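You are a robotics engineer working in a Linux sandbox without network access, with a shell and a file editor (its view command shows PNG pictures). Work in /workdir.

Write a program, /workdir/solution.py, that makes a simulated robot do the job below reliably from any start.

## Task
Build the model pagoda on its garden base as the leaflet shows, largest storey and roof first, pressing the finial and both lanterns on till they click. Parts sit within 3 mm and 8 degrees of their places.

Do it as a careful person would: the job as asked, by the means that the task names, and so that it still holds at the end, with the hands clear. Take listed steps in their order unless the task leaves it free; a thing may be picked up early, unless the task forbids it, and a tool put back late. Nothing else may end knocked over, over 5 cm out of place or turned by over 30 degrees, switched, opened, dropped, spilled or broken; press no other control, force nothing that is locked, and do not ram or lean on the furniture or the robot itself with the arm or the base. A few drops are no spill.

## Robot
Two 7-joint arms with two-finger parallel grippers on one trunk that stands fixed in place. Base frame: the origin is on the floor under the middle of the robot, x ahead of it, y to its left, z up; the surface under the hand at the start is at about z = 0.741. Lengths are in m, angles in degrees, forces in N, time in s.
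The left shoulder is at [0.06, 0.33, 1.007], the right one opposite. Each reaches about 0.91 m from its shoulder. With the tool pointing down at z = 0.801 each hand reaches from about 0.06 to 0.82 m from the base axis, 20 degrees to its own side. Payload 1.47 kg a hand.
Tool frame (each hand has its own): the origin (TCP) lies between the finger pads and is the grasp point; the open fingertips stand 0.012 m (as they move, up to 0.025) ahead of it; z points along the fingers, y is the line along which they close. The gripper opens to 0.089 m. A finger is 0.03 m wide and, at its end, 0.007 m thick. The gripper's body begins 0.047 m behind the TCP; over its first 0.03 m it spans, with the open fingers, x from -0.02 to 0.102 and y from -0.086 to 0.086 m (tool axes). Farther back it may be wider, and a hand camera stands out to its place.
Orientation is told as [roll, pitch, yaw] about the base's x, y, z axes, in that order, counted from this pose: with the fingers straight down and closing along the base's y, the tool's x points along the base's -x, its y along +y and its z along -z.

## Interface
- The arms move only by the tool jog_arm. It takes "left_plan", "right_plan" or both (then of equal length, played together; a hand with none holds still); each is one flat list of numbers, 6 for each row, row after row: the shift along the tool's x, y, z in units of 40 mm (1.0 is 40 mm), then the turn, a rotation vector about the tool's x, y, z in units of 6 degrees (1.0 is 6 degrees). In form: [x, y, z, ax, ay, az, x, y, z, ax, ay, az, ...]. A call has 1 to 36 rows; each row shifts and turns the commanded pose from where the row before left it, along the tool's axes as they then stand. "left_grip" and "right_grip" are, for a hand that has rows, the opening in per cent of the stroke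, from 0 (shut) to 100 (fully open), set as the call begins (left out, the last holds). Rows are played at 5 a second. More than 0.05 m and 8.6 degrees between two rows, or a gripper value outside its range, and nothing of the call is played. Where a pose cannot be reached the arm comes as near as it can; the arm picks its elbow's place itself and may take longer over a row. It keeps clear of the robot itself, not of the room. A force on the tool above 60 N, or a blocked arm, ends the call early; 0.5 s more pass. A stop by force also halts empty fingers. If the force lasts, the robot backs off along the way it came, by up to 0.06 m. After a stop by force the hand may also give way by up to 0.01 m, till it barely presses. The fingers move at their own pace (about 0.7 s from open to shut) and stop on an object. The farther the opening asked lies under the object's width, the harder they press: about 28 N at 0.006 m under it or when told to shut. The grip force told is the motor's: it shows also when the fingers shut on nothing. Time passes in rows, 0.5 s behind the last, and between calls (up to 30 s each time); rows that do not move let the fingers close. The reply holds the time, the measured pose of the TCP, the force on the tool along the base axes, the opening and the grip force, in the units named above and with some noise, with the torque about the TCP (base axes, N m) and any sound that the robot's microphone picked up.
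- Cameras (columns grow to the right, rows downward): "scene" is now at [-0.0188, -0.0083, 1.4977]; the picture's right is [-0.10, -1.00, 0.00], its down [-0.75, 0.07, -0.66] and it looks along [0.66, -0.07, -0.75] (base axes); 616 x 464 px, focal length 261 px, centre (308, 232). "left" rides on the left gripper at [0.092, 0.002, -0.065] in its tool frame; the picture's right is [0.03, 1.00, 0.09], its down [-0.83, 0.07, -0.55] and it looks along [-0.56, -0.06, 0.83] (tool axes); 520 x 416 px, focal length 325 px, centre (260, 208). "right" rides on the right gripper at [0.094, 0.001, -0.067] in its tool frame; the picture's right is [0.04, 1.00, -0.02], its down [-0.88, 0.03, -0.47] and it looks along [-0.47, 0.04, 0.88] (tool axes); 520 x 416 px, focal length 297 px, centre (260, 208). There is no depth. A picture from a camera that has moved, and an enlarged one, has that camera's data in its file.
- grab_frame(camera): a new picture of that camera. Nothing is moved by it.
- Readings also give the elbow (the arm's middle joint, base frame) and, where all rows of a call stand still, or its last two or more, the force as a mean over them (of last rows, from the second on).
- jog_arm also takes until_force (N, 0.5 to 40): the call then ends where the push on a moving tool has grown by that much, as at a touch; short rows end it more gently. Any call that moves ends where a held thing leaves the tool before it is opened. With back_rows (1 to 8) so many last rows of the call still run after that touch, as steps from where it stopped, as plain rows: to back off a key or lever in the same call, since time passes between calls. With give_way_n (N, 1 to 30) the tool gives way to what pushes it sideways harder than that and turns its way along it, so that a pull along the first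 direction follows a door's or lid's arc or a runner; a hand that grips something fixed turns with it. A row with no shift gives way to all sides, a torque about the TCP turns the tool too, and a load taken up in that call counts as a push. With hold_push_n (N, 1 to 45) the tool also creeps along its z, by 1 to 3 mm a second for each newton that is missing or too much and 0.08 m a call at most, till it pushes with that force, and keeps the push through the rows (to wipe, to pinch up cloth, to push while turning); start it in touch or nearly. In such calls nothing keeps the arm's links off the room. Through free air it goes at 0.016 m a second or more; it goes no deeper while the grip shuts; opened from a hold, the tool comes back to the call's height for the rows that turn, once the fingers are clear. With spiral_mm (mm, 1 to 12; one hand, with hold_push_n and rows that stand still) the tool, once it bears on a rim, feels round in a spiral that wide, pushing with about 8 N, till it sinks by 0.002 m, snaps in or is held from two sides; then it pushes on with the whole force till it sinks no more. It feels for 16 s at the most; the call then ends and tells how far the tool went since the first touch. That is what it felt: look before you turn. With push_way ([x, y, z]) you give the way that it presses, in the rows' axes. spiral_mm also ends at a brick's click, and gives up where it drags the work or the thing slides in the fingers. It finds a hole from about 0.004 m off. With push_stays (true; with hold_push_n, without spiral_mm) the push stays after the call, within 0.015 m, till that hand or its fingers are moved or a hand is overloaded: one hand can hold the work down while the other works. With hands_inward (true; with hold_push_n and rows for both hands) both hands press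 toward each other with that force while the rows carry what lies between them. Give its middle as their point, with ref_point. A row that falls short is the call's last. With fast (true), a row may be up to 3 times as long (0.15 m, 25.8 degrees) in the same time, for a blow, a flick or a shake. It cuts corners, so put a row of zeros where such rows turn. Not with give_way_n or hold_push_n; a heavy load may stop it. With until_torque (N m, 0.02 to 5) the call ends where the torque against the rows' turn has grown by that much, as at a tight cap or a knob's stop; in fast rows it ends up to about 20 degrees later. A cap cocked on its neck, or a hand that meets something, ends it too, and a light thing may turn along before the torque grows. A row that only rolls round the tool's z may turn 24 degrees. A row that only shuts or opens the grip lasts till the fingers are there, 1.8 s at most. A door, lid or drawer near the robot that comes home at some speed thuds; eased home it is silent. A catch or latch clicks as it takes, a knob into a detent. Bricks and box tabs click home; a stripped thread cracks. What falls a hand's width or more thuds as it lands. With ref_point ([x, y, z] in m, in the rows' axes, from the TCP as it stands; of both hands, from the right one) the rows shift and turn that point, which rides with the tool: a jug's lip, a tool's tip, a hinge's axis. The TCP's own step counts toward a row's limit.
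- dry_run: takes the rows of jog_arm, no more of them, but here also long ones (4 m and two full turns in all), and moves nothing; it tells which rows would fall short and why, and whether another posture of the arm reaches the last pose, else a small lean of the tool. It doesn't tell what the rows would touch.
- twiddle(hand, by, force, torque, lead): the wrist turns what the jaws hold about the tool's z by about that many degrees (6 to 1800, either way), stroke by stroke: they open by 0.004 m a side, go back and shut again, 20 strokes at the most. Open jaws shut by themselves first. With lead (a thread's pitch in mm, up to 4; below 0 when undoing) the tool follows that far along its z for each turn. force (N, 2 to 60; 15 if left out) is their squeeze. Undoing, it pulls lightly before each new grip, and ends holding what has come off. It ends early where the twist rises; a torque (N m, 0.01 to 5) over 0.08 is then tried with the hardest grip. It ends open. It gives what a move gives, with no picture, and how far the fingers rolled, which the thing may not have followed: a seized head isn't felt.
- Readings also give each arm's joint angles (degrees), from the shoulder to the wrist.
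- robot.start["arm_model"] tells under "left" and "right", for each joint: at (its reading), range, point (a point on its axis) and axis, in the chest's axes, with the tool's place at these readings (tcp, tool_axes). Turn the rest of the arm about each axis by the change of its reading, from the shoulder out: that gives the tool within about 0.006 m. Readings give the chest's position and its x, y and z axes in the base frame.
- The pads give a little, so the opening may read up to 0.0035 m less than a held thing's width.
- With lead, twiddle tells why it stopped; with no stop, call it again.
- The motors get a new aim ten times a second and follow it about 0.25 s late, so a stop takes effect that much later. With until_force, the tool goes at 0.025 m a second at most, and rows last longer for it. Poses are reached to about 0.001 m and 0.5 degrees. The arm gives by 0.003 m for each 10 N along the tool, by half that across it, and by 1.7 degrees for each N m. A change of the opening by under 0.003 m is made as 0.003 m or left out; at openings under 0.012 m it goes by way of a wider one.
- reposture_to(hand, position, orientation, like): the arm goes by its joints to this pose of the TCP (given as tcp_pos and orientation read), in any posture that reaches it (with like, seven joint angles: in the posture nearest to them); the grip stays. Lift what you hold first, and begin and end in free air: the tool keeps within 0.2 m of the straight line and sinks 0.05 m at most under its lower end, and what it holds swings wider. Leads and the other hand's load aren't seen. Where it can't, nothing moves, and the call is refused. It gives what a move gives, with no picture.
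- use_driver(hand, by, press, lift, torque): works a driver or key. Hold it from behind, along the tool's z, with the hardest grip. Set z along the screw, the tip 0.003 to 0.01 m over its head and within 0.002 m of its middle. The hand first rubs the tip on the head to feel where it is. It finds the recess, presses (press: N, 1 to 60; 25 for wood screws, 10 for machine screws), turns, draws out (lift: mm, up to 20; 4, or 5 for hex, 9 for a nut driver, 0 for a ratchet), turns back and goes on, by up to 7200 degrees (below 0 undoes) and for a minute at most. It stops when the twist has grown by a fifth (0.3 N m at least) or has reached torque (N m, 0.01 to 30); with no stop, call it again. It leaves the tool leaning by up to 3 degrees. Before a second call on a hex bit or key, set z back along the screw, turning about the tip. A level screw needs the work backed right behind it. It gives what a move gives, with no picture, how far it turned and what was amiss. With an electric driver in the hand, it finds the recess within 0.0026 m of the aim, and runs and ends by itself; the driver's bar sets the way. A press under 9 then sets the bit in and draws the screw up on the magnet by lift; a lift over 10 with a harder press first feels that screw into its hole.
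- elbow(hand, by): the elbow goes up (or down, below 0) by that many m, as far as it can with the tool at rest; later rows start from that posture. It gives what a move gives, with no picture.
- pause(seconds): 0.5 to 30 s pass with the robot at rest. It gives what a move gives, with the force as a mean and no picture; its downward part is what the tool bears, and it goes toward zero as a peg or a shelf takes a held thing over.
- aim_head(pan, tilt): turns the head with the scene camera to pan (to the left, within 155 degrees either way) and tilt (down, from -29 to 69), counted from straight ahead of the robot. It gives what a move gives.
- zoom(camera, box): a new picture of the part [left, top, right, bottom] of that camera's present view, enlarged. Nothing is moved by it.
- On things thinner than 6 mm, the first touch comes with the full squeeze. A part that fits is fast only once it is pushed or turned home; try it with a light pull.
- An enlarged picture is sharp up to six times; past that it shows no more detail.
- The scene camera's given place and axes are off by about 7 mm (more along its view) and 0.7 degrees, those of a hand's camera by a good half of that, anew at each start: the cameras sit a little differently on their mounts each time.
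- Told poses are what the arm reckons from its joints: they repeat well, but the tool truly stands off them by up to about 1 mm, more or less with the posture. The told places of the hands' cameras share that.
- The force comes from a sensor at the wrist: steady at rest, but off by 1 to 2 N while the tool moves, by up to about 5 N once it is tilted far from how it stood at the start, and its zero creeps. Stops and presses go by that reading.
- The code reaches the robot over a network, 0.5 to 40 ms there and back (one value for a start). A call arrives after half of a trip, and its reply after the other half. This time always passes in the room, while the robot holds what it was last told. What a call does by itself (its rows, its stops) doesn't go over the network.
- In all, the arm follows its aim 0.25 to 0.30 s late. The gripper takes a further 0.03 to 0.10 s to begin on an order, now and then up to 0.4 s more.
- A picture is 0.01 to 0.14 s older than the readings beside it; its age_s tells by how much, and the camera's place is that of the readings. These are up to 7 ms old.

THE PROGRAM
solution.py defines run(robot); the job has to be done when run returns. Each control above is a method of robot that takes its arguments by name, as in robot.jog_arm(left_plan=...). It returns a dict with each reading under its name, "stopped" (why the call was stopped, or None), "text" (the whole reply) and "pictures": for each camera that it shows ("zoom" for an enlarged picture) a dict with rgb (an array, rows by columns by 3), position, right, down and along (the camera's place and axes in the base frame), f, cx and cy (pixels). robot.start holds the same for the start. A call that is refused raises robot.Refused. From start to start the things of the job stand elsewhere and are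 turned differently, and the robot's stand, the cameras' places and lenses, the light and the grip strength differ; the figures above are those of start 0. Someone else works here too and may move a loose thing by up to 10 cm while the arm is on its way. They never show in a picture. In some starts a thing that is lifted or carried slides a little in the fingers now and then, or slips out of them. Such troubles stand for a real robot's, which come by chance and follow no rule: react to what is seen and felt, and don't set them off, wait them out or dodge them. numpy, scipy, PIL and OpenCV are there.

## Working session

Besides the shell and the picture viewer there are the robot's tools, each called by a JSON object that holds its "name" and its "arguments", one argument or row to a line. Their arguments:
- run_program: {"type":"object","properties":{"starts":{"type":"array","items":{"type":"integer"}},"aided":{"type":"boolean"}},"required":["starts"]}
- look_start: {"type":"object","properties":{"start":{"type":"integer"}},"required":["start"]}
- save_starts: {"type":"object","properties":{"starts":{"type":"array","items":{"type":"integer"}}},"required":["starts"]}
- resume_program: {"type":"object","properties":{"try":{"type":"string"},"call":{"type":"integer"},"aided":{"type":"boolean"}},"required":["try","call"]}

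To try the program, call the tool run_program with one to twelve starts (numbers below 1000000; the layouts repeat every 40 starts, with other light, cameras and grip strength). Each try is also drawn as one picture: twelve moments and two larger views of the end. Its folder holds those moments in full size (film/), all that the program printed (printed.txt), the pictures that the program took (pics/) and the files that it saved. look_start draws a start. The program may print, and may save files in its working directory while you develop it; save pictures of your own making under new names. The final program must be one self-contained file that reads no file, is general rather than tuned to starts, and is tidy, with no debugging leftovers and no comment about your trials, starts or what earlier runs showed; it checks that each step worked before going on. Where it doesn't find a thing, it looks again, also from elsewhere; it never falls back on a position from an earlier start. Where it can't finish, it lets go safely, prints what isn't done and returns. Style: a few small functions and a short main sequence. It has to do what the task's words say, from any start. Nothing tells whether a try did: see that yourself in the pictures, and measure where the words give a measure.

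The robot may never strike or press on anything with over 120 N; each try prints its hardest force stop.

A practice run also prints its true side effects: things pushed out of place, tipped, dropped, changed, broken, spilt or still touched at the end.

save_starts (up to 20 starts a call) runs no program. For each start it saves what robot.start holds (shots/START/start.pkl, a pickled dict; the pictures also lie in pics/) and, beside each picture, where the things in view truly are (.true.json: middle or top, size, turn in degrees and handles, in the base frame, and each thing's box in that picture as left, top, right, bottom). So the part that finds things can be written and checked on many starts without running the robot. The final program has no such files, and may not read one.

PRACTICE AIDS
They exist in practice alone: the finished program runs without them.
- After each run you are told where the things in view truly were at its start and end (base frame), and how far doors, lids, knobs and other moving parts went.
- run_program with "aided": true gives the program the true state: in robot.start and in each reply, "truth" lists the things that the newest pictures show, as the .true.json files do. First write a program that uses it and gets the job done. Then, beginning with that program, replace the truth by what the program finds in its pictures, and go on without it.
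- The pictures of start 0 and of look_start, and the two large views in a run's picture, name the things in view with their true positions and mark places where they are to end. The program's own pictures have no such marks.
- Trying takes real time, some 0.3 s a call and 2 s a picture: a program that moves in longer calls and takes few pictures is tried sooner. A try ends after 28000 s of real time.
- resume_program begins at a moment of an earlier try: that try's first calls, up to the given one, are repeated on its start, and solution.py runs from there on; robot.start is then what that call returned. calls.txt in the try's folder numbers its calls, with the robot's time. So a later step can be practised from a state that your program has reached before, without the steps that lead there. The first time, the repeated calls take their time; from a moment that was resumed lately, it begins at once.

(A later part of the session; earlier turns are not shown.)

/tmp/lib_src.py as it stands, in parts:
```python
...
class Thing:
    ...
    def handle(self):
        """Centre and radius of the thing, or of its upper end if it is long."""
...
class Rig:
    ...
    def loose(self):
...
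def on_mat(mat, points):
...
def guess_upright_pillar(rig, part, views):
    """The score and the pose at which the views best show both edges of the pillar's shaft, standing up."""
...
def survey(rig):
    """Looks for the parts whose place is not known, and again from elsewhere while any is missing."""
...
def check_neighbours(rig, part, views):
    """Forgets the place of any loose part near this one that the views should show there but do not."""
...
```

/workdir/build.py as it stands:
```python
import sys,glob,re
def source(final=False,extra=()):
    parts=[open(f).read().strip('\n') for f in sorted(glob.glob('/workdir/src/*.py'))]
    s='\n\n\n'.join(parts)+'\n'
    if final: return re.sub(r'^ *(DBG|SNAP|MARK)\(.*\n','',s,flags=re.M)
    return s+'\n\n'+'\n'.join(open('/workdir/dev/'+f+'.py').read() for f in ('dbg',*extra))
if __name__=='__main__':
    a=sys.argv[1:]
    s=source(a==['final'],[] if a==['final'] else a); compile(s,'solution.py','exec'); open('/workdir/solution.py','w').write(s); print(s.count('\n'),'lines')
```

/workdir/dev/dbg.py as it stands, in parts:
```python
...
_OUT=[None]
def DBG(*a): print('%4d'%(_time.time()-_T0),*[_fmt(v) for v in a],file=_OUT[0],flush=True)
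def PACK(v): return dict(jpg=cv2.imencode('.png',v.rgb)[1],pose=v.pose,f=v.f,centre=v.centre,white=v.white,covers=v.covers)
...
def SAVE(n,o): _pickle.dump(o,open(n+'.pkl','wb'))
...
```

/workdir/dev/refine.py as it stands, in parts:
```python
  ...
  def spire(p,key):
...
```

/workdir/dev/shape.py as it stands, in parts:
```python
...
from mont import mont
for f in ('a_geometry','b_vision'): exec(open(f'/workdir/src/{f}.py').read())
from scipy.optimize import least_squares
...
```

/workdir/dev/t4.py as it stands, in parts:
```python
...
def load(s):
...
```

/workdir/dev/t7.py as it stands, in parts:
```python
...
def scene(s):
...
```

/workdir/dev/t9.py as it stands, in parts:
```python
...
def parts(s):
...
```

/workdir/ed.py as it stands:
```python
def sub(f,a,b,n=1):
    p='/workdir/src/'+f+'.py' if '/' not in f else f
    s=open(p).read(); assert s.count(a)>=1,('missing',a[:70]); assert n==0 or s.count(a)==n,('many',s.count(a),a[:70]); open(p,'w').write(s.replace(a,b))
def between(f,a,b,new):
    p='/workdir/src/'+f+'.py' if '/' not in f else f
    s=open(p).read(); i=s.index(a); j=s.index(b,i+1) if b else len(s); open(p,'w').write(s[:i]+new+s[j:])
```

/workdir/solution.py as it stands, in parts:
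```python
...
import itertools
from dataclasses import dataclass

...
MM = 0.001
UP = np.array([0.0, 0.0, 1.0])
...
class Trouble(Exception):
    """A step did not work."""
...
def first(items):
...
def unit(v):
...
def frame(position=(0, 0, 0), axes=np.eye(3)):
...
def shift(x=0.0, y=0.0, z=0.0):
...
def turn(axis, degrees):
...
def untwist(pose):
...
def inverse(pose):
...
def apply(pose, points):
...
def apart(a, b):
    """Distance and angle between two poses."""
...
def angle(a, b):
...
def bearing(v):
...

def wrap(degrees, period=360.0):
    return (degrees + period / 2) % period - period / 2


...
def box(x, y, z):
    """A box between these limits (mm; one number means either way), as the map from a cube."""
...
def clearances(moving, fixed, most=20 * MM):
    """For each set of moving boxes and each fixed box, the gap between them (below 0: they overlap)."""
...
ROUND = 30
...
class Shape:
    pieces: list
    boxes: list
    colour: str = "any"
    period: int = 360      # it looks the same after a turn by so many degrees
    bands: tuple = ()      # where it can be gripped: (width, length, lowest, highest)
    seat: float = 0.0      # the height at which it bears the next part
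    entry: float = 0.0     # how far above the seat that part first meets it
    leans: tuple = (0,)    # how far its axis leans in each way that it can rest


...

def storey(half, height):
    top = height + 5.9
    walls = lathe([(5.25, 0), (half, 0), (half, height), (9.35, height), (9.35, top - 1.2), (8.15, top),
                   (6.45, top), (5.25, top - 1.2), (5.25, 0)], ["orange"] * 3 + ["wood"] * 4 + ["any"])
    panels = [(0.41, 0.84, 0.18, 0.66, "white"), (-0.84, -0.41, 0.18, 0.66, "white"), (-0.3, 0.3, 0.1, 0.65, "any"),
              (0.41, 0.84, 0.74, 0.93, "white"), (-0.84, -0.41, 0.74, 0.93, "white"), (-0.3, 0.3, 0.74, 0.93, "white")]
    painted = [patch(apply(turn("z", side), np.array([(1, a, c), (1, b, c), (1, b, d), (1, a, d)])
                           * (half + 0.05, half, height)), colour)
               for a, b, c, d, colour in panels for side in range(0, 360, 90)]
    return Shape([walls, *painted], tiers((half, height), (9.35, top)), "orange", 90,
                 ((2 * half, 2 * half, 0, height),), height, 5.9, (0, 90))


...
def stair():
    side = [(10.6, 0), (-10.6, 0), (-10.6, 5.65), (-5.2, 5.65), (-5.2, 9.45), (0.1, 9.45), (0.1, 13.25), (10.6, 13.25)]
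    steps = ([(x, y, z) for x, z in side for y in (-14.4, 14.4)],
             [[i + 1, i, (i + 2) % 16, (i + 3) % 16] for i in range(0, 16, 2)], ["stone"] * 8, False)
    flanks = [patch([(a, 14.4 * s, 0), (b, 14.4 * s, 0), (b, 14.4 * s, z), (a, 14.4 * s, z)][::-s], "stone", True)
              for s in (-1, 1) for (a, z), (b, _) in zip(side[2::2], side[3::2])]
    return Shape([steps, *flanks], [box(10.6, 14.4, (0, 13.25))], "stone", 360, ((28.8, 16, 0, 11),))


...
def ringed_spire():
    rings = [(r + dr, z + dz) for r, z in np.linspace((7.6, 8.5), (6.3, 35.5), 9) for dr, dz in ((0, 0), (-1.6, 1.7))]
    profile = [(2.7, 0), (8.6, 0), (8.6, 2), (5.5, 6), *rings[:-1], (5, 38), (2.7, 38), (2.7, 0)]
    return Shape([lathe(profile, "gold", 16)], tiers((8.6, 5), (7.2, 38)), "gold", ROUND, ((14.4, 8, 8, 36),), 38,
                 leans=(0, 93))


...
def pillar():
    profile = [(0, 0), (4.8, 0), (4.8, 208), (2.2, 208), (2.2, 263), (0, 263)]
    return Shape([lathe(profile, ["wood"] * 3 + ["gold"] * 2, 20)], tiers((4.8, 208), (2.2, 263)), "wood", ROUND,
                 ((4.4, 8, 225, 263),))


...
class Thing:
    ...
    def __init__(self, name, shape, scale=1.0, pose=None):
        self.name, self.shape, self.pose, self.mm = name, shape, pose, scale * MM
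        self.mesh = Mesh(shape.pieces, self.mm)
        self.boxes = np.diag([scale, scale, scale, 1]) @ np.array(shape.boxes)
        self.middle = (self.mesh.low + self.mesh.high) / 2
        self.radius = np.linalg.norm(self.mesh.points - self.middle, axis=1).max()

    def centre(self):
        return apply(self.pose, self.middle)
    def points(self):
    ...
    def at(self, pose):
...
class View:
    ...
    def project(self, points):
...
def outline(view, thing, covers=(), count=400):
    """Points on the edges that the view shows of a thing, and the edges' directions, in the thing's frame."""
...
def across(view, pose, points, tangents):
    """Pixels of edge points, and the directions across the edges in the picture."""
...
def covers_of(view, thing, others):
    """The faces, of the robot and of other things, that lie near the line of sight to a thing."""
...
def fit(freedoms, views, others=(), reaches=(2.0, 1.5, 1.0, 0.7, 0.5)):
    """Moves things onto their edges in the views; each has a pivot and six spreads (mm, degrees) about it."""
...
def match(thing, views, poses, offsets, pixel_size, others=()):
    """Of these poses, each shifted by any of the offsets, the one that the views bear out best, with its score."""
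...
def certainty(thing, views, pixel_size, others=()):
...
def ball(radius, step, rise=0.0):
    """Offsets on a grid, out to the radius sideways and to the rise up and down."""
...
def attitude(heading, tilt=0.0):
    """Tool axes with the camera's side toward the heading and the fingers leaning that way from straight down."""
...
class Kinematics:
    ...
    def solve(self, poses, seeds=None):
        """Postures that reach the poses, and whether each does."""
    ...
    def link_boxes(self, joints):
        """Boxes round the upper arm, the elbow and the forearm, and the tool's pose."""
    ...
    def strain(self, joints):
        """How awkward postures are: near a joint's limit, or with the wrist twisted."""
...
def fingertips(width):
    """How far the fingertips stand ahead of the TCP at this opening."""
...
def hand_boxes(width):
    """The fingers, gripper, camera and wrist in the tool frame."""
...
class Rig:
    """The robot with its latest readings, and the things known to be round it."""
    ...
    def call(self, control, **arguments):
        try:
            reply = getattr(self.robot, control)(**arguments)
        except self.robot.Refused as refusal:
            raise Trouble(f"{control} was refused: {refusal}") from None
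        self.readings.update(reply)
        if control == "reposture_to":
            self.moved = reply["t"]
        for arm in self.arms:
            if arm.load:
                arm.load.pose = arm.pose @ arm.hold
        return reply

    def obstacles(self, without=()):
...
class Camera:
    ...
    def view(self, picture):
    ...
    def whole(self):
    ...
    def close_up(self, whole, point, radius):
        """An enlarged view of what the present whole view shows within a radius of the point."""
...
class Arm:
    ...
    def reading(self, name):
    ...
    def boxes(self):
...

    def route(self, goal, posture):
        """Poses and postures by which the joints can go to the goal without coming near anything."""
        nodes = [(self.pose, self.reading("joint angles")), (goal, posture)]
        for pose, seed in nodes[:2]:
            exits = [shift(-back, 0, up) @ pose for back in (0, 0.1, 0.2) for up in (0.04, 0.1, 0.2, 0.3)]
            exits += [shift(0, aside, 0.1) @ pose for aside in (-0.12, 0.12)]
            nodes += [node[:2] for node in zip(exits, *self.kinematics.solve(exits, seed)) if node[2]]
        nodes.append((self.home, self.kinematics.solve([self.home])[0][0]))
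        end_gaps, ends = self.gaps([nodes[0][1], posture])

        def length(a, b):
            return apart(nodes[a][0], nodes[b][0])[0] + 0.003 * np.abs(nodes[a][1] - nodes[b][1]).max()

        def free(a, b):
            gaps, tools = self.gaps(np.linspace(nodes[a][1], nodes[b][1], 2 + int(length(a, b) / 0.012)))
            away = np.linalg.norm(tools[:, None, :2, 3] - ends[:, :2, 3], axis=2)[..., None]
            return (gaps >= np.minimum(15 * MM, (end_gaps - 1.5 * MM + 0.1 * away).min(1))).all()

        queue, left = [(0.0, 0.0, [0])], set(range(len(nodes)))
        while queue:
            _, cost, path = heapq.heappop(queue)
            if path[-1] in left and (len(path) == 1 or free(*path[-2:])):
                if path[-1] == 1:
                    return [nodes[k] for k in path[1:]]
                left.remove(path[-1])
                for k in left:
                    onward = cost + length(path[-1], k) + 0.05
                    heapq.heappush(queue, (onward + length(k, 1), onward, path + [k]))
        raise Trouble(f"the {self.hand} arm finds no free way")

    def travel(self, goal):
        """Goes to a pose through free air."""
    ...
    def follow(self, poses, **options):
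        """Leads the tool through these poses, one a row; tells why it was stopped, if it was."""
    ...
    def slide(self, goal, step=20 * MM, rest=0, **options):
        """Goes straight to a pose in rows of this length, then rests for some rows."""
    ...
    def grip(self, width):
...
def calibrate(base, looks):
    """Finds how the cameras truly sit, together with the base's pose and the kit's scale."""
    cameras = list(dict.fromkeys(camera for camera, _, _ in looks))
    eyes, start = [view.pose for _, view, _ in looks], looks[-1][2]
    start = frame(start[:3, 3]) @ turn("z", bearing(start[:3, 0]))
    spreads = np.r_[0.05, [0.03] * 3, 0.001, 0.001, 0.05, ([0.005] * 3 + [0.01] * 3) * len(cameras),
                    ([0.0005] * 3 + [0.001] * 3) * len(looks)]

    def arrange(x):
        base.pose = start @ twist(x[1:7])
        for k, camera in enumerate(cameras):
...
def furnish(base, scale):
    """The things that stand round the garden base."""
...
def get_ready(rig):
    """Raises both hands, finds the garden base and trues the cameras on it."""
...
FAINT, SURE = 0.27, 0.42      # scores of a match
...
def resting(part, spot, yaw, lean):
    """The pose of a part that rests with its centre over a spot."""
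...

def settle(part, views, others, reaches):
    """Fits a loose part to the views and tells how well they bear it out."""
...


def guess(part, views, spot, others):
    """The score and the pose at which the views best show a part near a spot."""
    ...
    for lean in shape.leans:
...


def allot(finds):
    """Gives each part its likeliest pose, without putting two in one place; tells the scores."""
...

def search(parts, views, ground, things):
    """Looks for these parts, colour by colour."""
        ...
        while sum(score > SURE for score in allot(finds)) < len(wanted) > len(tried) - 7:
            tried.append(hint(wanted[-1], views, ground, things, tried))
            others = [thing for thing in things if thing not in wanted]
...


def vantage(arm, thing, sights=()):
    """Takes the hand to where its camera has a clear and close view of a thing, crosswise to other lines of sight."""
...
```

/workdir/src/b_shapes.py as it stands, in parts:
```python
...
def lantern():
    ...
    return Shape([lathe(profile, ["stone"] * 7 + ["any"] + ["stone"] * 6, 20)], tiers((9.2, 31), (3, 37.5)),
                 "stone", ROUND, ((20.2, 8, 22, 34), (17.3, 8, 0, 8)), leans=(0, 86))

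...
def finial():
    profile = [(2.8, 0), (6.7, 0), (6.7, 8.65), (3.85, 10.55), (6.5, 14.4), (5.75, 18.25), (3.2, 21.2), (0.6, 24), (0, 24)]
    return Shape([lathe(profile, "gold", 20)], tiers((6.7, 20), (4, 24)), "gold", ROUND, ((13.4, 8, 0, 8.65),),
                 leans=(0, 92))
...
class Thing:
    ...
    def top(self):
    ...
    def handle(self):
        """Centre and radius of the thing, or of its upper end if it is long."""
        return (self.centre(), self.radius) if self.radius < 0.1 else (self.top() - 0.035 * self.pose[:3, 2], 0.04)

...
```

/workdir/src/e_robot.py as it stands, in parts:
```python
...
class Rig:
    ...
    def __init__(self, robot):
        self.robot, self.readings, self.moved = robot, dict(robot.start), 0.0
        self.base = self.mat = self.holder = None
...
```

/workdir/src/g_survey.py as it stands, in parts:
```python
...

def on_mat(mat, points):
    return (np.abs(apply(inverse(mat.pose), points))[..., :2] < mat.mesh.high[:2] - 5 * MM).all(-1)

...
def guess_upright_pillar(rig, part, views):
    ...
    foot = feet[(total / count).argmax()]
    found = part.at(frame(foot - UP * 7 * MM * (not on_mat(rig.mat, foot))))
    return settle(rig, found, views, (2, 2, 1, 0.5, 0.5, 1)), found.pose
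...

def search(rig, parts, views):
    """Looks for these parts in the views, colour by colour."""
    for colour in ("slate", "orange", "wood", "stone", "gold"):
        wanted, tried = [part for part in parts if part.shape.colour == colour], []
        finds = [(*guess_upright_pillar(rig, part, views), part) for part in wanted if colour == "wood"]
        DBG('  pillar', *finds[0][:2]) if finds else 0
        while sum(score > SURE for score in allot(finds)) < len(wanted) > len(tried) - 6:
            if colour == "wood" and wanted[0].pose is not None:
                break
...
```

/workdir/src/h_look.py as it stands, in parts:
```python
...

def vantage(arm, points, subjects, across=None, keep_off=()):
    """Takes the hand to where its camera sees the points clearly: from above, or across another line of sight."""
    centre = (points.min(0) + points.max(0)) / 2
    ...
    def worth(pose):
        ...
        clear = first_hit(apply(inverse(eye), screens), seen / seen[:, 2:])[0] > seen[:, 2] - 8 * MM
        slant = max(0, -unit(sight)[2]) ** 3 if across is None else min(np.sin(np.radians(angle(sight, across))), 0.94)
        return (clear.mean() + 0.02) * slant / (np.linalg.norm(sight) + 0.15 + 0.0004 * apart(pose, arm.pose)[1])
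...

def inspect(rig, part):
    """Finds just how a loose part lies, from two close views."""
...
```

View /workdir/pics/m.png

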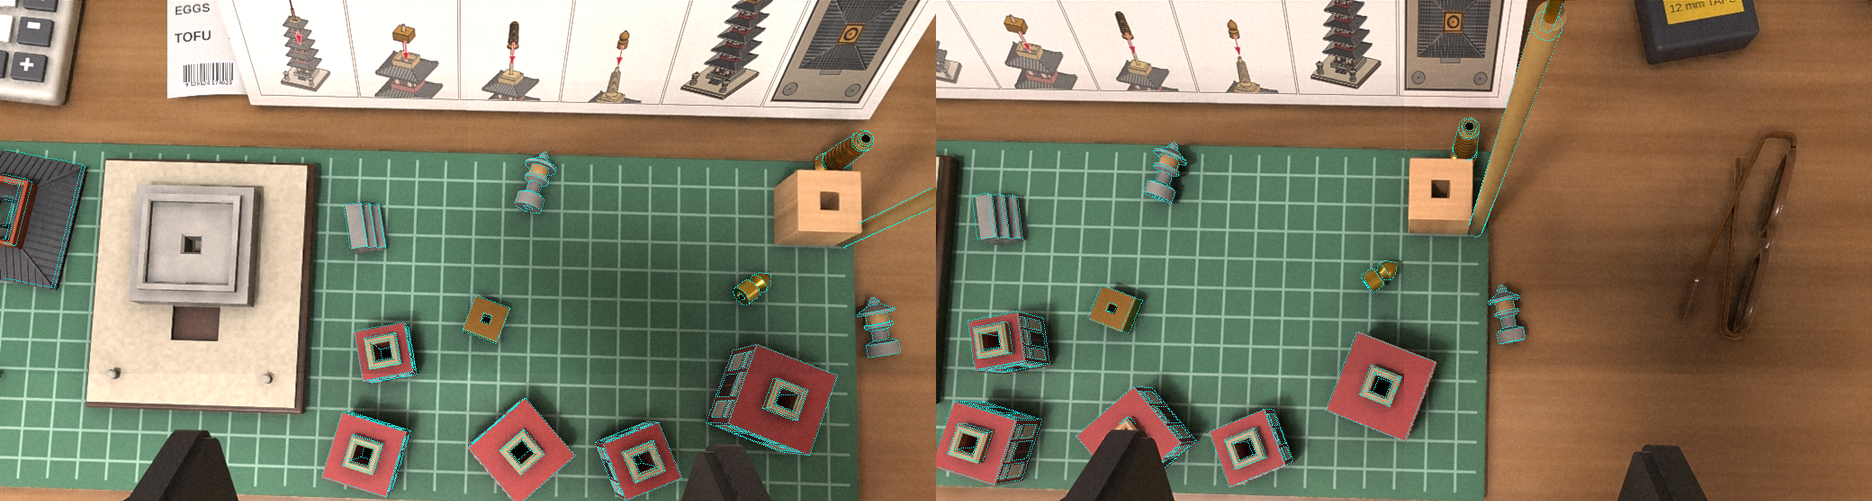

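```bash
cd /workdir && cat > src/i_plan.py <<'EOF'
# ---------------------------------------------------------------- where parts go and how to hold them

HOVER = 25 * MM


@dataclass
class Place:
    """Where a part is to go."""
    support: Thing
    offset: np.ndarray      # the part's pose in the support's frame
    entry: float = 0.0      # how far above that it first meets anything
    guide: Thing = None     # what it meets there, if not the support
    clicks: bool = False
    drop: float = 0.0       # how far above its seat it is let go

    def pose(self, height=0.0):
        pose = shift(z=height) @ level(self.support.pose) @ self.offset
        if self.guide:
            pose[:2, 3] += (self.guide.top() - pose[:3, 3])[:2] * np.clip(height / self.entry, 0, 1)
        return pose


def places(rig):
    """The place of each part in the model."""
    base, mm = rig.base, rig.base.mm
    left, right, steps, *tower, pole, cap, spire, tip = rig.parts
    return {left: Place(base, shift(-81.6 * mm, 48.2 * mm, 13.4 * mm), 4.5 * mm, clicks=True),
            right: Place(base, shift(-81.6 * mm, -48.2 * mm, 13.4 * mm), 4.5 * mm, clicks=True),
            steps: Place(base, shift(-47.6 * mm, 0, 10.1 * mm), 14.8 * mm),
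            **{part: Place(below, shift(z=below.shape.seat * mm), below.shape.entry * mm)
               for below, part in zip([base] + tower, tower)},
            pole: Place(base, shift(z=13.4 * mm), 200 * mm, tower[-2]),
            cap: Place(tower[-1], shift(z=tower[-1].shape.seat * mm), 57.6 * mm, pole, drop=3 * mm),
            spire: Place(cap, shift(z=cap.shape.seat * mm), 46.1 * mm, pole),
            tip: Place(spire, shift(z=spire.shape.seat * mm), 7.7 * mm, pole, clicks=True)}


class Grips:
    """The ways to hold a part: tool poses in its frame, by turn about its axis and by kind of grip."""

    def __init__(self, part):
        self.part, self.turns, kinds = part, np.arange(0, 360, min(part.shape.period, 180)), []
        for group, (band, pitch) in enumerate(itertools.product(part.shape.bands, range(-120, 121, 10))):
            width, length, low, high = np.array(band[:4]) * part.mm
            spots = np.stack(np.meshgrid(np.linspace(-0.47, 0.47, 15) * length, 0,
                                         np.linspace(-0.47, 0.47, 15) * (high - low)), -1).reshape(-1, 3)
            side, _, ahead = apply(inverse(attitude(0, pitch)), spots).T
            middle, area = (band[4:] or [np.eye(4)])[0] @ shift(z=(low + high) / 2), length * (high - low)
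            for aside, depth in itertools.product(np.arange(-12, 13, 4) * MM, np.r_[-8:0:2, 0:6, 6:19:2] * MM):
                pinched = (np.abs(side - aside) < 14.5 * MM) & (ahead < depth - 1.3 * MM)
                firmness = pinched.mean() * area / min(area, 30 * MM * min(length, 12 * MM))
                if firmness > 0.1:
                    weakness = 0.5 / min(firmness, 1) + abs(spots[pinched, 0].mean()) / 0.01 + abs(aside) / 0.05
                    tool = middle @ attitude(0, pitch) @ shift(aside, 0, depth - fingertips(width))
                    kinds.append((tool, width, weakness, group))
        tools, self.widths, self.weakness, groups = map(np.array, zip(*kinds))
        self.tools = np.array([turn("z", degrees) @ tools for degrees in self.turns])
        _, self.leaders, self.groups = np.unique(groups, return_index=True, return_inverse=True)

    def costs(self, rig, pose, rise, without=()):
        """How ill each arm, turn and kind of grip suits the part at this pose and up to so far above it."""
        tools, fixed = pose @ self.tools, rig.obstacles([self.part, *without])
        leaders = tools[:, self.leaders].reshape(-1, 4, 4)
        costs = np.array([(arm.effort(leaders, fixed) + arm.effort(shift(z=rise) @ leaders, fixed)) / 2
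                          for arm in rig.arms]).reshape(2, len(tools), -1)[..., self.groups]
        for k, width in itertools.product(range(len(tools)), set(self.widths)):
            chosen = np.flatnonzero(np.isfinite(costs[:, k]).any(0) & (self.widths == width))
            costs[:, k, chosen] += crowding(tools[k, chosen], width, 2.5 * MM, fixed)
            own = clearances(tools[k, chosen, None] @ hand_boxes(width + 4 * MM), pose @ self.part.boxes, MM)
            costs[:, k, chosen[own.min(1) < 0.3 * MM]] = np.inf
        return costs


def crowding(tools, width, gap, fixed):
    """How near the hand comes to obstacles, with the fingers on a part or opened by a gap on each side."""
    hand = np.concatenate([hand_boxes(width + 2 * gap), hand_boxes(width)[:2]])
    gaps = clearances(tools[:, None] @ hand, fixed, 10 * MM)
    return np.where(gaps.min(1) < 0.3 * MM, np.inf, 1.5 * ((1 - gaps / (10 * MM)) ** 4).sum(1))


@dataclass
class Move:
    """A part's way from where it lies to a place."""
    cost: float
    part: Thing
    arm: Arm
    tool: np.ndarray        # in the part's frame
    width: float
    place: Place


def best_move(rig, grips, taking, leaving, place):
    """The cheapest grip that serves for both taking and leaving a part."""
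    turns = grips.turns - grips.turns[:, None]
    unlike = np.where(turns % grips.part.shape.period, np.inf, 0)[..., None]
    costs = taking[:, :, None] + leaving[:, None] + unlike + grips.weakness
    arm, take, leave, kind = np.unravel_index(costs.argmin(), costs.shape)
    return Move(costs.min(), grips.part, rig.arms[arm], grips.tools[take, kind], grips.widths[kind],
                replace(place, offset=place.offset @ turn("z", turns[take, leave])))


def free_places(rig, part):
    """Places on the mat where a part has room to rest, in the ways that it can."""
    spots = np.stack(np.meshgrid(np.arange(-0.08, 0.081, 0.02), np.arange(-0.34, 0.341, 0.02), 0), -1).reshape(-1, 3)
    posts = np.array([rig.mat.pose @ frame(spot) @ box(1, 1, (5, 100)) for spot in spots])[:, None]
    room = clearances(posts, rig.obstacles(rig.things[:2]), 0.09).min(1) - 0.03 * np.abs(spots[:, 1])
    for _ in range(3):
        spot = spots[room.argmax()]
        if room.max() > part.radius:
            for lean in part.shape.leans:
                for yaw in (0, 180) if lean or part.shape.period == 360 else (0,):
                    yield Place(rig.mat, resting(part, spot, yaw, lean))
        room[np.linalg.norm(spots - spot, axis=1) < 0.08] = -1


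def plan(rig, part, place):
    """The next move toward getting a part to its place: straight there, by way of a better grip, or making room."""
    grips = Grips(part)
    taking, leaving = grips.costs(rig, part.pose, 2 * HOVER), grips.costs(rig, place.pose(place.drop), place.entry + HOVER)
    moves = [best_move(rig, grips, taking, leaving, place)]
    DBG('  plan', part.name, moves[0].cost, (taking + grips.weakness).min((1, 2)), (leaving + grips.weakness).min((1, 2)))
    if moves[0].cost > 4 and np.isfinite(taking).any() and part.radius < 0.1:
        for stop in free_places(rig, part):
            resting_there = grips.costs(rig, stop.pose(), 2 * HOVER)
            moves.append(best_move(rig, grips, taking, resting_there, stop))
            moves[-1].cost += best_move(rig, grips, resting_there, leaving, place).cost
            DBG('  via', stop.pose(), moves[-1].cost)
    if min(move.cost for move in moves) > 7:
        for other in rig.loose():
            if other is not part and np.linalg.norm(other.centre() - part.centre()) < 0.1 > other.radius:
                freed = best_move(rig, grips, grips.costs(rig, part.pose, 2 * HOVER, [other]), leaving, place)
                if freed.cost < 5:
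                    moves += [replace(move, cost=move.cost + freed.cost) for move in moves_aside(rig, other)]
                    DBG('  aside', other.name, moves[-1].cost)
    move = min(moves, key=lambda move: move.cost)
    if np.isinf(move.cost):
        raise Trouble(f"there is no room to grip the {part.name}")
    return move


def moves_aside(rig, part):
    grips = Grips(part)
    taking = grips.costs(rig, part.pose, 2 * HOVER)
    return [best_move(rig, grips, taking, grips.costs(rig, stop.pose(), 2 * HOVER), stop)
            for stop in free_places(rig, part) if angle(stop.offset[:3, 2], UP) < angle(part.pose[:3, 2], UP) + 45]
EOF
cat > src/j_act.py <<'EOF'
# ---------------------------------------------------------------- taking, fitting and letting go

TOUCH = 4       # N


def opening(rig, part, tool, width):
    """How wide the fingers have room to open round a part."""
    gaps, fixed = np.array([7, 5, 3.5, 2.5]) * MM, rig.obstacles([part])
    costs = [min(crowding(tool[None], width, gap, fixed)[0], 99 + gap / MM) + MM / gap for gap in gaps]
    return width + 2 * gaps[np.argmin(costs)]


def backed_off(tool, distance):
    """The tool's pose after rising as steeply as it can with its fingers sliding along what lies between them."""
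    return frame(unit(UP - tool[2, 1] * tool[:3, 1]) * distance) @ tool


def check_grip(move):
    width = move.arm.reading("width")
    if not -3.5 * MM < width - move.width < 1.5 * MM:
        raise Trouble(f"the fingers do not hold the {move.part.name} as they should")


def take(rig, move):
    """Grips the part and lifts it."""
    arm, part = move.arm, move.part
    arm.other.travel(arm.other.home)
    arm.grip(opening(rig, part, part.pose @ move.tool, move.width))
    rise = part.points()[:, 2].max() - (part.pose @ move.tool)[2, 3] + 2 * HOVER
    arm.travel(backed_off(part.pose @ move.tool, rise))
    whole, (focus, radius) = arm.camera.whole(), part.handle()
    views = [arm.camera.close_up(whole, focus, radius + 8 * MM)]
    score = settle(rig, part, views, (1.5, 1.5, 1, 0.1, 0.1, 0.3))
    DBG('  hover', score, part.pose, arm.pose)
    SNAP('hover', views, [part], rig)
    if score < FAINT:
        raise Trouble(f"the {part.name} is no longer where it was")
    tool = part.pose @ move.tool
    stopped = arm.follow([backed_off(tool, height) for height in np.r_[rise - 5 * MM:0:-2.5 * MM, 0]], until_force=TOUCH)
    if apart(arm.pose, tool)[0] > 1.5 * MM:
        arm.slide(backed_off(arm.pose, 2 * HOVER))
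        raise Trouble(f"the fingers met something on their way to the {part.name}")
    arm.grip(max(0, move.width - 7 * MM))
    arm.load, arm.hold = part, inverse(arm.pose) @ part.pose
    DBG('  gripped', stopped, move.width * 1000, arm.reading("width") * 1000, arm.reading("grasp_force"), arm.reading("contact_force"), untwist(inverse(tool) @ arm.pose) * 1000)
    check_grip(move)
    arm.slide(shift(z=2 * HOVER) @ arm.pose, 5 * MM, until_force=3 * TOUCH)
    check_grip(move)


def tool_at(move, height):
    """The tool's pose with the held part so far above its place."""
    return move.place.pose(height) @ inverse(move.arm.hold)


def height_of(move):
    return move.part.pose[2, 3] - move.place.pose()[2, 3]


def meeting(move):
    """Points round the mouth of a place and on the end of the part that goes to it."""
    part, mouth = move.part, move.place.pose(move.place.entry)
    end = part.mesh.points[part.mesh.points[:, 2] < 45 * MM]
    return np.r_[apply(shift(z=-8 * MM) @ mouth, end), apply(shift(z=max(0, height_of(move) - move.place.entry)) @ mouth, end)]


def watch(rig, move, points):
    """Looks at the part with both hands' cameras, and trues its pose against what it is to sit on."""
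    arm, part, place = move.arm, move.part, move.place
    focus, radius = (points.min(0) + points.max(0)) / 2, np.ptp(points, axis=0).max() / 2 + 15 * MM
    wholes = [hand.camera.whole() for hand in rig.arms]
    views = [hand.camera.close_up(whole, focus, radius) for hand, whole in zip(rig.arms, wholes)]
    views += wholes if part.radius > 0.1 else []
    pivot, spreads = (arm.pose, (2, 0.5, 2, 1.5, 4, 1.5)) if arm.load else (frame(part.centre()), (1.5, 1.5, 2, 3, 3, 3))
    before = part.pose
    score = track(rig, part, views, pivot, spreads)
    near = [thing for thing in rig.built if np.linalg.norm(thing.centre() - focus) < 30 * MM + thing.radius]
    freedoms = [(thing, thing.pose, (0.4, 0.4, 0.15, 0.1, 0.1, 0.7)) for thing in near]
    freedoms += [(rig.base, rig.base.pose, (0.05, 0.05, 0.05, 0.01, 0.01, 0.02)), (part, pivot, spreads)]
    views = fit(freedoms, views, rig.things)
    if arm.load:
        arm.hold = inverse(arm.pose) @ part.pose
    DBG('  watch', score, 'off', untwist(inverse(place.pose(place.entry if arm.load else 0)) @ part.pose) * np.repeat([1000, 57.3], 3), 'moved', untwist(inverse(pivot) @ part.pose @ inverse(before) @ pivot) * np.repeat([1000, 57.3], 3))
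    SNAP('watch', views, [f[0] for f in freedoms], rig)
    return score


def line_up(rig, move):
    """Brings the held part just over the mouth of its place, by sight."""
    arm, place = move.arm, move.place
    for _ in range(4):
        check_grip(move)
        if watch(rig, move, meeting(move)) < 0.7 * FAINT:
            raise Trouble(f"the {move.part.name} is not to be seen between the fingers")
        if np.all(np.less(apart(move.part.pose, place.pose(place.entry + 5 * MM)), (1.5 * MM, 1.5))):
            return
        arm.slide(tool_at(move, place.entry + 17 * MM), 5 * MM, until_force=TOUCH)
        arm.slide(tool_at(move, place.entry + 5 * MM), 3 * MM, until_force=TOUCH)
    raise Trouble(f"the {move.part.name} cannot be lined up with its place")


def lower(move, height):
    """Lowers the held part to a height, or till it touches; slowly at the mouth and at the end."""
    heights = [height_of(move)]
    while heights[-1] > height:
        midway = min(abs(heights[-1] - move.place.entry), heights[-1] - height) > 6 * MM
        heights.append(max(height, heights[-1] - (3 if midway else 1.3) * MM))
    stopped = move.arm.follow([tool_at(move, h) for h in heights[1:]], until_force=TOUCH)
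    DBG('  lower', stopped, untwist(inverse(move.place.pose()) @ move.part.pose)[:3] * 1000, move.arm.reading("contact_force"))


def press(rig, move):
    """Presses the held part down, harder and harder, till it clicks."""
    for force in (12, 25, 40):
        if not rig.clicked:
            stopped = move.arm.slide(shift(z=-(6 + 0.35 * force) * MM) @ move.arm.pose, 1.2 * MM, until_force=force)
            DBG('  press', stopped, height_of(move) * 1000, rig.readings["text"])


def put(rig, move):
    """Carries the held part to its place and sets it in."""
    arm, part, place = move.arm, move.part, move.place
    arm.travel(tool_at(move, place.entry + HOVER))
    check_grip(move)
    sweep = np.concatenate([shift(z=rise) @ arm.boxes() for rise in np.linspace(-place.entry - HOVER, HOVER, 4)])
    vantage(arm.other, meeting(move), [part, place.support, place.guide],
            place.pose(place.entry)[:3, 3] - (arm.pose @ arm.mount)[:3, 3], sweep)
    rig.clicked = False
    for _ in range(3):
        line_up(rig, move)
        lower(move, place.drop or -0.7 * MM)
        if height_of(move) < max(place.drop + 1.5 * MM, (place.entry - 1.5 * MM) * place.clicks):
            break
        arm.slide(shift(z=place.entry + 8 * MM - height_of(move)) @ arm.pose, 5 * MM)
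    else:
        raise Trouble(f"the {part.name} does not go in")
    if place.clicks:
        press(rig, move)


def let_go(rig, move):
    """Opens the fingers and draws them up and away."""
    arm, part = move.arm, move.part
    arm.load = None
    arm.grip(opening(rig, part, arm.pose, move.width))
    arm.slide(backed_off(arm.pose, part.points()[:, 2].max() - arm.pose[2, 3] + 1.5 * HOVER), 6 * MM)


def carry_out(rig, move):
    """Makes a move; tells whether the part then sits where it should."""
    DBG('move', move.part.name, move.arm.hand, move.cost, 'tool', move.tool, 'to', move.place.pose())
    take(rig, move)
    put(rig, move)
    let_go(rig, move)
    part, seat = move.part, move.place.pose()
    part.pose = shift(z=-height_of(move)) @ part.pose
    focus, radius = part.handle()
    if watch(rig, move, focus + np.array([[-0.8], [0.8]]) * radius) < FAINT:
        part.pose = None
        raise Trouble(f"the {part.name} did not stay where it was put")
    return np.all(np.less(apart(part.pose, seat), (1.5 * MM, 4)))


def mount(rig, part, place):
    """Gets one part to its place, trying anew after any mishap."""
    for _ in range(8):
        try:
            survey(rig)
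            inspect(rig, part)
            if all(other.pose is not None for other in rig.parts):
                move = plan(rig, part, place)
                if carry_out(rig, move) and move.place.support is place.support:
                    rig.built.append(part)
                    return
        except Trouble as trouble:
            DBG('TROUBLE', trouble)
            raise
    raise Trouble(f"the {part.name} could not be fitted")


def run(robot):
    rig = Rig(robot)
    get_ready(rig)
    for part, place in places(rig).items():
        mount(rig, part, place)
EOF
cat > /tmp/e.py <<'EOF'
import sys; sys.path.insert(0,'/workdir')
from ed import *
sub('a_geometry','import dataclass','import dataclass, replace')
sub('a_geometry','def wrap(','''def level(pose):
    return frame(pose[:3, 3]) @ turn("z", bearing(pose[:3, 0]))


def wrap(''')
sub('f_setup','''    eyes, start = [view.pose for _, view, _ in looks], looks[-1][2]
    start = frame(start[:3, 3]) @ turn("z", bearing(start[:3, 0]))
''','''    eyes, start = [view.pose for _, view, _ in looks], level(looks[-1][2])
''')
sub('b_shapes','(2.2, 263)), "wood", ROUND','(2.2, 263)), "gold", ROUND')
sub('b_shapes','(17.3, 8, 0, 8))','(17.3, 8, 0, 8), by_the_ends(37.5))')
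sub('b_shapes','((13.4, 8, 0, 8.65),)','((13.4, 8, 0, 8.65), by_the_ends(24))')
sub('b_shapes','((14.4, 8, 8, 36),)','((14.4, 8, 8, 36), by_the_ends(38.4))')
sub('b_shapes','((28.8, 16, 0, 11),)','((28.8, 16, 0, 11), (21.1, 28, 1, 5.7, turn("z", 90)))')
sub('b_shapes','def storey(','''def by_the_ends(length):
    return length, 12, -6, 6, shift(z=length / 2 * MM) @ turn("x", 90)


def storey(''')
sub('b_shapes','(width, length, lowest, highest)','(width, length, lowest, highest[, frame])')
sub('g_survey','def on_mat(mat, points):','def on_mat(mat, points, margin=5 * MM):')
sub('g_survey','mat.mesh.high[:2] - 5 * MM','mat.mesh.high[:2] - margin')
sub('g_survey','on_mat(rig.mat, foot)','on_mat(rig.mat, foot, 0)')
between('g_survey','def settle','def guess(','''def settle(rig, part, views, spreads=(3, 3, 3, 6, 6, 6), without=(), pivot=None):
    """Fits a part to the views and tells how well they bear it out."""
    others = [thing for thing in rig.things if thing not in without]
    pivot = frame(part.centre()) if pivot is None else pivot
    return certainty(part, fit([(part, pivot, spreads)], views, others, (3, 3, 2, 1.5, 1, 0.7)), others)


''')
between('g_survey','def search','            tried.append','''def search(rig, parts, views):
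    """Looks for these parts in the views, colour by colour."""
    for colour, long in (("slate", 0), ("orange", 0), ("stone", 0), ("gold", 1), ("gold", 0)):
        wanted, tried = [part for part in parts if (part.shape.colour, part.long) == (colour, long)], []
        finds = [(*guess_upright_pillar(rig, part, views), part) for part in wanted if long]
        DBG('  pillar', *finds[0][:2]) if finds else 0
        while sum(score > (FAINT if long else SURE) for score in allot(finds)) < len(wanted) > len(tried) - 6:
''')
sub('b_shapes','''self.middle, axis=1).max()
''','''self.middle, axis=1).max()
        self.long = self.mesh.high[2] > 0.1
''')
sub('b_shapes','(self.centre(), self.radius) if self.radius < 0.1 else (self.top() - 0.035 * self.pose[:3, 2], 0.04)','(self.top() - 0.035 * self.pose[:3, 2], 0.04) if self.long else (self.centre(), self.radius)')
sub('i_plan','and part.radius < 0.1:','and not part.long:')
sub('i_plan','if other is not part and np.linalg.norm(other.centre() - part.centre()) < 0.1 > other.radius:','if other is not part and not other.long and np.linalg.norm(other.centre() - part.centre()) < 0.1:')
sub('j_act','if part.radius > 0.1 else','if part.long else')
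between('h_look','def inspect',None,'''def track(rig, part, views, pivot, spreads):
    """Fits a part that may have slid or swung a little about a pivot's y; tells how well the views bear it out."""
    size, sway = min(part.radius / 25, 1.2 * MM), min(4, 0.25 / part.radius)
    poses = [pivot @ turn("y", k * sway) @ inverse(pivot) @ part.pose for k in sorted(range(-5, 6), key=abs)]
    offsets = ball(12 * size, size, spreads[1] * MM)[:, (0, 2, 1)] @ pivot[:3, :3].T
    rival = part.at(match(part, views, poses, offsets, size, rig.things)[1])
    scores = [settle(rig, thing, views, spreads, pivot=pivot) for thing in (part, rival)]
    if scores[1] > scores[0] + 0.04:
        DBG('  jumped', scores)
        part.pose = rival.pose
    return max(scores)


def inspect(rig, part):
    """Finds just how a loose part lies, from two close views."""
    arm = min(rig.arms, key=lambda arm: np.linalg.norm(arm.home[:3, 3] - part.centre()))
    arm.other.travel(arm.other.home)
    wholes, views, (focus, radius), across = [], [], part.handle(), [part.pose[:3, 2]] * int(part.long)
    for _ in range(2):
        vantage(arm, part.points()[np.linalg.norm(part.points() - focus, axis=1) < radius + MM], [part], across)
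        wholes.append(arm.camera.whole())
        views.append(arm.camera.close_up(wholes[-1], focus, radius + 15 * MM))
        across.append(focus - views[-1].pose[:3, 3])
    if part.long:
        score = track(rig, part, views + wholes, frame(focus), (2, 2, 3, 1, 1, 1))
    else:
        rivals = [part, part.at(guess(rig, part, views, np.r_[focus[:2], rig.mat.pose[2, 3]])[1])]
        score, part.pose = max(((settle(rig, rival, views), rival.pose) for rival in rivals), key=first)
    axis = part.pose[:3, 2]
    if part.shape.period == ROUND:
        part.pose = frame(part.pose[:3, 3]) @ turn("z", bearing(axis)) @ turn("y", angle(axis, UP))
    DBG('inspect', part.name, score, part.pose)
    SNAP('inspect', views, [part], rig)
    check_neighbours(rig, part, wholes)
    if score < FAINT:
        part.pose = None
''')
sub('h_look','across=None, keep_off','across=(), keep_off')
sub('h_look','or across another line of sight','or across other lines of sight')
sub('h_look','''slant = max(0, -unit(sight)[2]) ** 3 if across is None else min(np.sin(np.radians(angle(sight, across))), 0.94)''','''slant = min([min(np.sin(np.radians(angle(sight, line))), 0.94) for line in across] or [-unit(sight)[2] ** 3])''')
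sub('e_robot','    def route(','''    def effort(self, poses, fixed):
        """How awkward it is to reach each pose, with the other arm at home; infinite if it cannot be done."""
        postures, reached = self.kinematics.solve(poses)
        links, tools = self.kinematics.link_boxes(postures)
        parked = self.other.kinematics.link_boxes([self.other.home_posture])[0][0]
        reached &= clearances(links, fixed).min(1) > 15 * MM
        reached &= clearances(np.concatenate([links, tools[:, None] @ hand_boxes(0)[-4:]], 1),
                              np.concatenate([parked, self.other.home @ hand_boxes(OPEN)]), 0.05).min(1) > 0.04
        return np.where(reached, self.kinematics.strain(postures), np.inf)

    def route(''')
sub('e_robot','''        self.readings.update(reply)
''','''        self.readings.update(reply)
        self.clicked |= "click" in reply["text"]
''')
sub('e_robot','self.readings, self.moved = robot, dict(robot.start), 0.0','self.readings, self.moved, self.clicked = robot, dict(robot.start), 0.0, False')
open('/workdir/dev/dbg.py','a').write('''
_N=[0,0]
def OVERLAY(view,things,others,k=1,count=500,col=(0,255,255)):
    img=cv2.resize(view.rgb,None,fx=k,fy=k,interpolation=cv2.INTER_CUBIC)
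    for t in things:
        if t.pose is None: continue
        p,_=outline(view,t,covers_of(view,t,others),count)
        for u,v in (view.project(apply(t.pose,p))+.5)*k-.5: img[int(round(v)),int(round(u))]=col
    return img
def STATE(rig):
    return dict(calls=_N[1],snaps=_N[0],readings={k:v for k,v in rig.readings.items() if k not in('pictures','truth')},first={c.name:{**c.first,'rgb':np.shape(c.first['rgb'])} for c in [rig.head]+[a.camera for a in rig.arms]},
      cams=[(c.correction,c.green,c.grey_by_green) for c in [rig.head]+[a.camera for a in rig.arms]],arms=[(a.mount,a.aim) for a in rig.arms],scale=rig.base.mm/MM,poses=[t.pose for t in rig.things],built=[rig.parts.index(p) for p in rig.built])
def RESTORE(robot,S):
    class R: start={**S['readings'],'pictures':{n:{**p,'rgb':np.zeros(p['rgb'],np.uint8)} for n,p in S['first'].items()}}
    rig=Rig(R); rig.robot=robot; _N[:]=S['snaps'],S['calls']
    for c,v in zip([rig.head]+[a.camera for a in rig.arms],S['cams']): c.correction,c.green,c.grey_by_green=v
    for a,v in zip(rig.arms,S['arms']): a.mount,a.aim=v
    furnish(rig,S['poses'][3],S['scale'])
    for t,p in zip(rig.things,S['poses']): t.pose=p
    rig.built=[rig.parts[k] for k in S['built']]
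    return rig
SNAPPING=[False]
def SNAP(name,views,things,rig):
    if not SNAPPING[0]: return
    _N[0]+=1; n='s%03d_%s_%s'%(_N[0],name,things[-1].name.replace(' ',''))
    cv2.imwrite(n+'.jpg',np.hstack([OVERLAY(v,things,rig.things) for v in views])[...,::-1],[1,96])
    SAVE(n,dict(state=STATE(rig),views=[dict(PACK(v),jpg=cv2.imencode('.jpg',v.rgb,[1,97])[1]) for v in views]))
''')
EOF
python3 /tmp/e.py; cat > dev/m_main.py <<'EOF'
_call=Rig.call
def _counted(self,control,**a):
    _N[1]+=1
    r=_call(self,control,**a)
    s=[(k,r[k]) for k in r if 'sound' in k or 'heard' in k]
    if s or (r.get('stopped') and 'as much as' not in r['stopped']): DBG('   !!',_N[1],control,s,r.get('stopped'))
    return r
Rig.call=_counted
def run(robot):
    import traceback
    _OUT[0]=open('dbg.txt','w'); SNAPPING[0]=True; rig=None
    try:
        if RESUME: rig=RESTORE(robot,_pickle.loads(RESUME))
        else: rig=Rig(robot); get_ready(rig); survey(rig)
        for k,(part,place) in enumerate(places(rig).items()):
            if part in rig.built: continue
            SAVE('state%02d'%k,STATE(rig)); DBG('=====',k,part.name,'call',_N[1],'t',rig.readings['t'])
            if k>=UPTO: break
            mount(rig,part,place)
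    except Exception: DBG(traceback.format_exc()[-900:])
    rig.call('aim_head',pan=150,tilt=0); DBG('done',rig.readings['t'])
EOF
cat > mk.py <<'EOF'
import sys,pickle
from build import source
upto=int(sys.argv[1]) if len(sys.argv)>1 else 99
res=open(sys.argv[2],'rb').read() if len(sys.argv)>2 else None
s=source(False,['m_main'])+'\nUPTO=%d\nRESUME=%r\n'%(upto,res); compile(s,'s','exec'); open('/workdir/solution.py','w').write(s)
if res: print('call',pickle.loads(res)['calls'])
EOF
cd dev; cat > t10.py <<'EOF'
from t7 import *
for s in map(int,sys.argv[1:]):
    rig,V,S=scene(s); Q=pickle.load(open(f'../data/p{s}.pkl','rb')); print('layout',s)
    for p in rig.parts:
        p.pose=Q[p.name]; a=p.pose[:3,2]
        if p.shape.period==ROUND: p.pose=frame(p.pose[:3,3])@turn('z',bearing(a))@turn('y',angle(a,UP))
    lib._OUT[0]=open('/dev/null','w')
    for part,place in places(rig).items():
      for k in range(3):
        t=time.time()
        try: m=plan(rig,part,place)
        except Trouble as e: print(e); part.pose=place.pose(); break
        a,b=m.part.pose@m.tool,m.place.pose()@m.tool
        f=lambda T:'h%4.0f t%3.0f'%(bearing(np.cross(UP,T[:3,1])),np.degrees(np.arctan2(T[2,0],-T[2,2])))
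        print('%-13s %-5s c%.1f w%2.0f tipz %4.1f | %s -> %s %s %.0fs'%(m.part.name,m.arm.hand,m.cost,m.width*1e3,apply(m.tool,UP*fingertips(m.width))[2]*1e3,f(a),f(b),'(mat)'*(m.place.support is rig.mat),time.time()-t))
        m.part.pose=m.place.pose()
        if m.place.support is not rig.mat: break
      rig.built.append(part)
EOF
export OMP_NUM_THREADS=1 OPENBLAS_NUM_THREADS=1; python3 t10.py 2 > /tmp/a.txt 2>&1 & python3 t10.py 3 > /tmp/b.txt 2>&1; wait; cat /tmp/a.txt /tmp/b.txt
```

```text
layout 2
left lantern  right c2.6 w21 tipz 37.3 | h  55 t 24 -> h   6 t 24 (mat) 28s
left lantern  left  c1.2 w21 tipz 23.6 | h   6 t-16 -> h   6 t 70  6s
right lantern right c2.2 w21 tipz 20.5 | h-152 t-17 -> h   6 t 70  6s
stair         right c2.8 w30 tipz  5.6 | h  63 t -0 -> h   6 t  0  1s
storey 1      left  c0.6 w51 tipz 18.7 | h -80 t  0 -> h   6 t  0  1s
roof 1        left  c1.0 w53 tipz 13.3 | h   7 t  0 -> h   6 t  0  1s
storey 2      right c1.4 w46 tipz 19.8 | h   5 t 20 -> h   6 t 20  1s
roof 2        left  c1.2 w49 tipz 14.3 | h  56 t  0 -> h   6 t  0  1s
storey 3      left  c0.7 w41 tipz 15.3 | h   8 t  0 -> h   6 t  0  1s
roof 3        left  c1.2 w44 tipz 14.3 | h   4 t  0 -> h   6 t  0  1s
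storey 4      right c1.4 w36 tipz 17.9 | h  14 t 20 -> h   6 t 20  1s
roof 4        left  c1.0 w39 tipz 14.3 | h  11 t  0 -> h   6 t  0  1s
storey 5      left  c0.9 w32 tipz 15.3 | h -19 t  0 -> h   6 t  0  1s
roof 5        left  c2.3 w31 tipz 17.0 | h -93 t-11 -> h  96 t-10  1s
pillar        right c0.6 w 5 tipz 246.1 | h  -6 t 71 -> h  36 t 70  1s
spire block   left  c4.7 w24 tipz  9.3 | h -41 t 10 -> h   6 t 10  2s
ringed spire  right c1.0 w15 tipz 13.9 | h  48 t 30 -> h   6 t 30  4s
there is no room to grip the finial
layout 3
left lantern  left  c1.3 w21 tipz 16.7 | h -18 t 46 -> h   6 t-40  7s
right lantern left  c1.6 w21 tipz 17.8 | h -85 t 56 -> h   6 t-30  7s
stair         left  c4.0 w30 tipz  4.7 | h -80 t -0 -> h   6 t  0 (mat) 5s
stair         right c2.5 w30 tipz  5.7 | h   6 t  0 -> h   6 t  0  2s
storey 1      left  c0.6 w52 tipz 12.9 | h  -3 t -0 -> h   6 t  0  1s
roof 1        left  c1.2 w54 tipz 13.5 | h  14 t  0 -> h   6 t  0  1s
storey 2      left  c0.6 w47 tipz 15.4 | h -30 t -0 -> h   6 t  0  2s
roof 2        left  c1.0 w49 tipz 13.5 | h  16 t  0 -> h   6 t  0  1s
storey 3      right c1.1 w42 tipz 18.1 | h -14 t 10 -> h   6 t 10  1s
roof 3        left  c1.2 w44 tipz 14.5 | h   5 t  0 -> h   6 t  0  1s
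storey 4      left  c0.7 w37 tipz 15.4 | h -66 t  0 -> h   6 t  0  1s
roof 4        left  c1.0 w39 tipz 14.5 | h -37 t  0 -> h   6 t  0  1s
storey 5      left  c0.8 w32 tipz 15.4 | h -99 t -0 -> h   6 t  0  1s
roof 5        left  c0.9 w31 tipz 14.5 | h -44 t -0 -> h   6 t  0  1s
pillar        right c0.5 w 5 tipz 242.7 | h   4 t 50 -> h  36 t 50  2s
spire block   left  c3.1 w24 tipz  8.0 | h -23 t  0 -> h   6 t  0  1s
ringed spire  left  c0.8 w15 tipz  6.8 | h -82 t  0 -> h   6 t  0  6s
finial        right c3.6 w14 tipz 16.5 | h 154 t -2 -> h   6 t 90  4s
```

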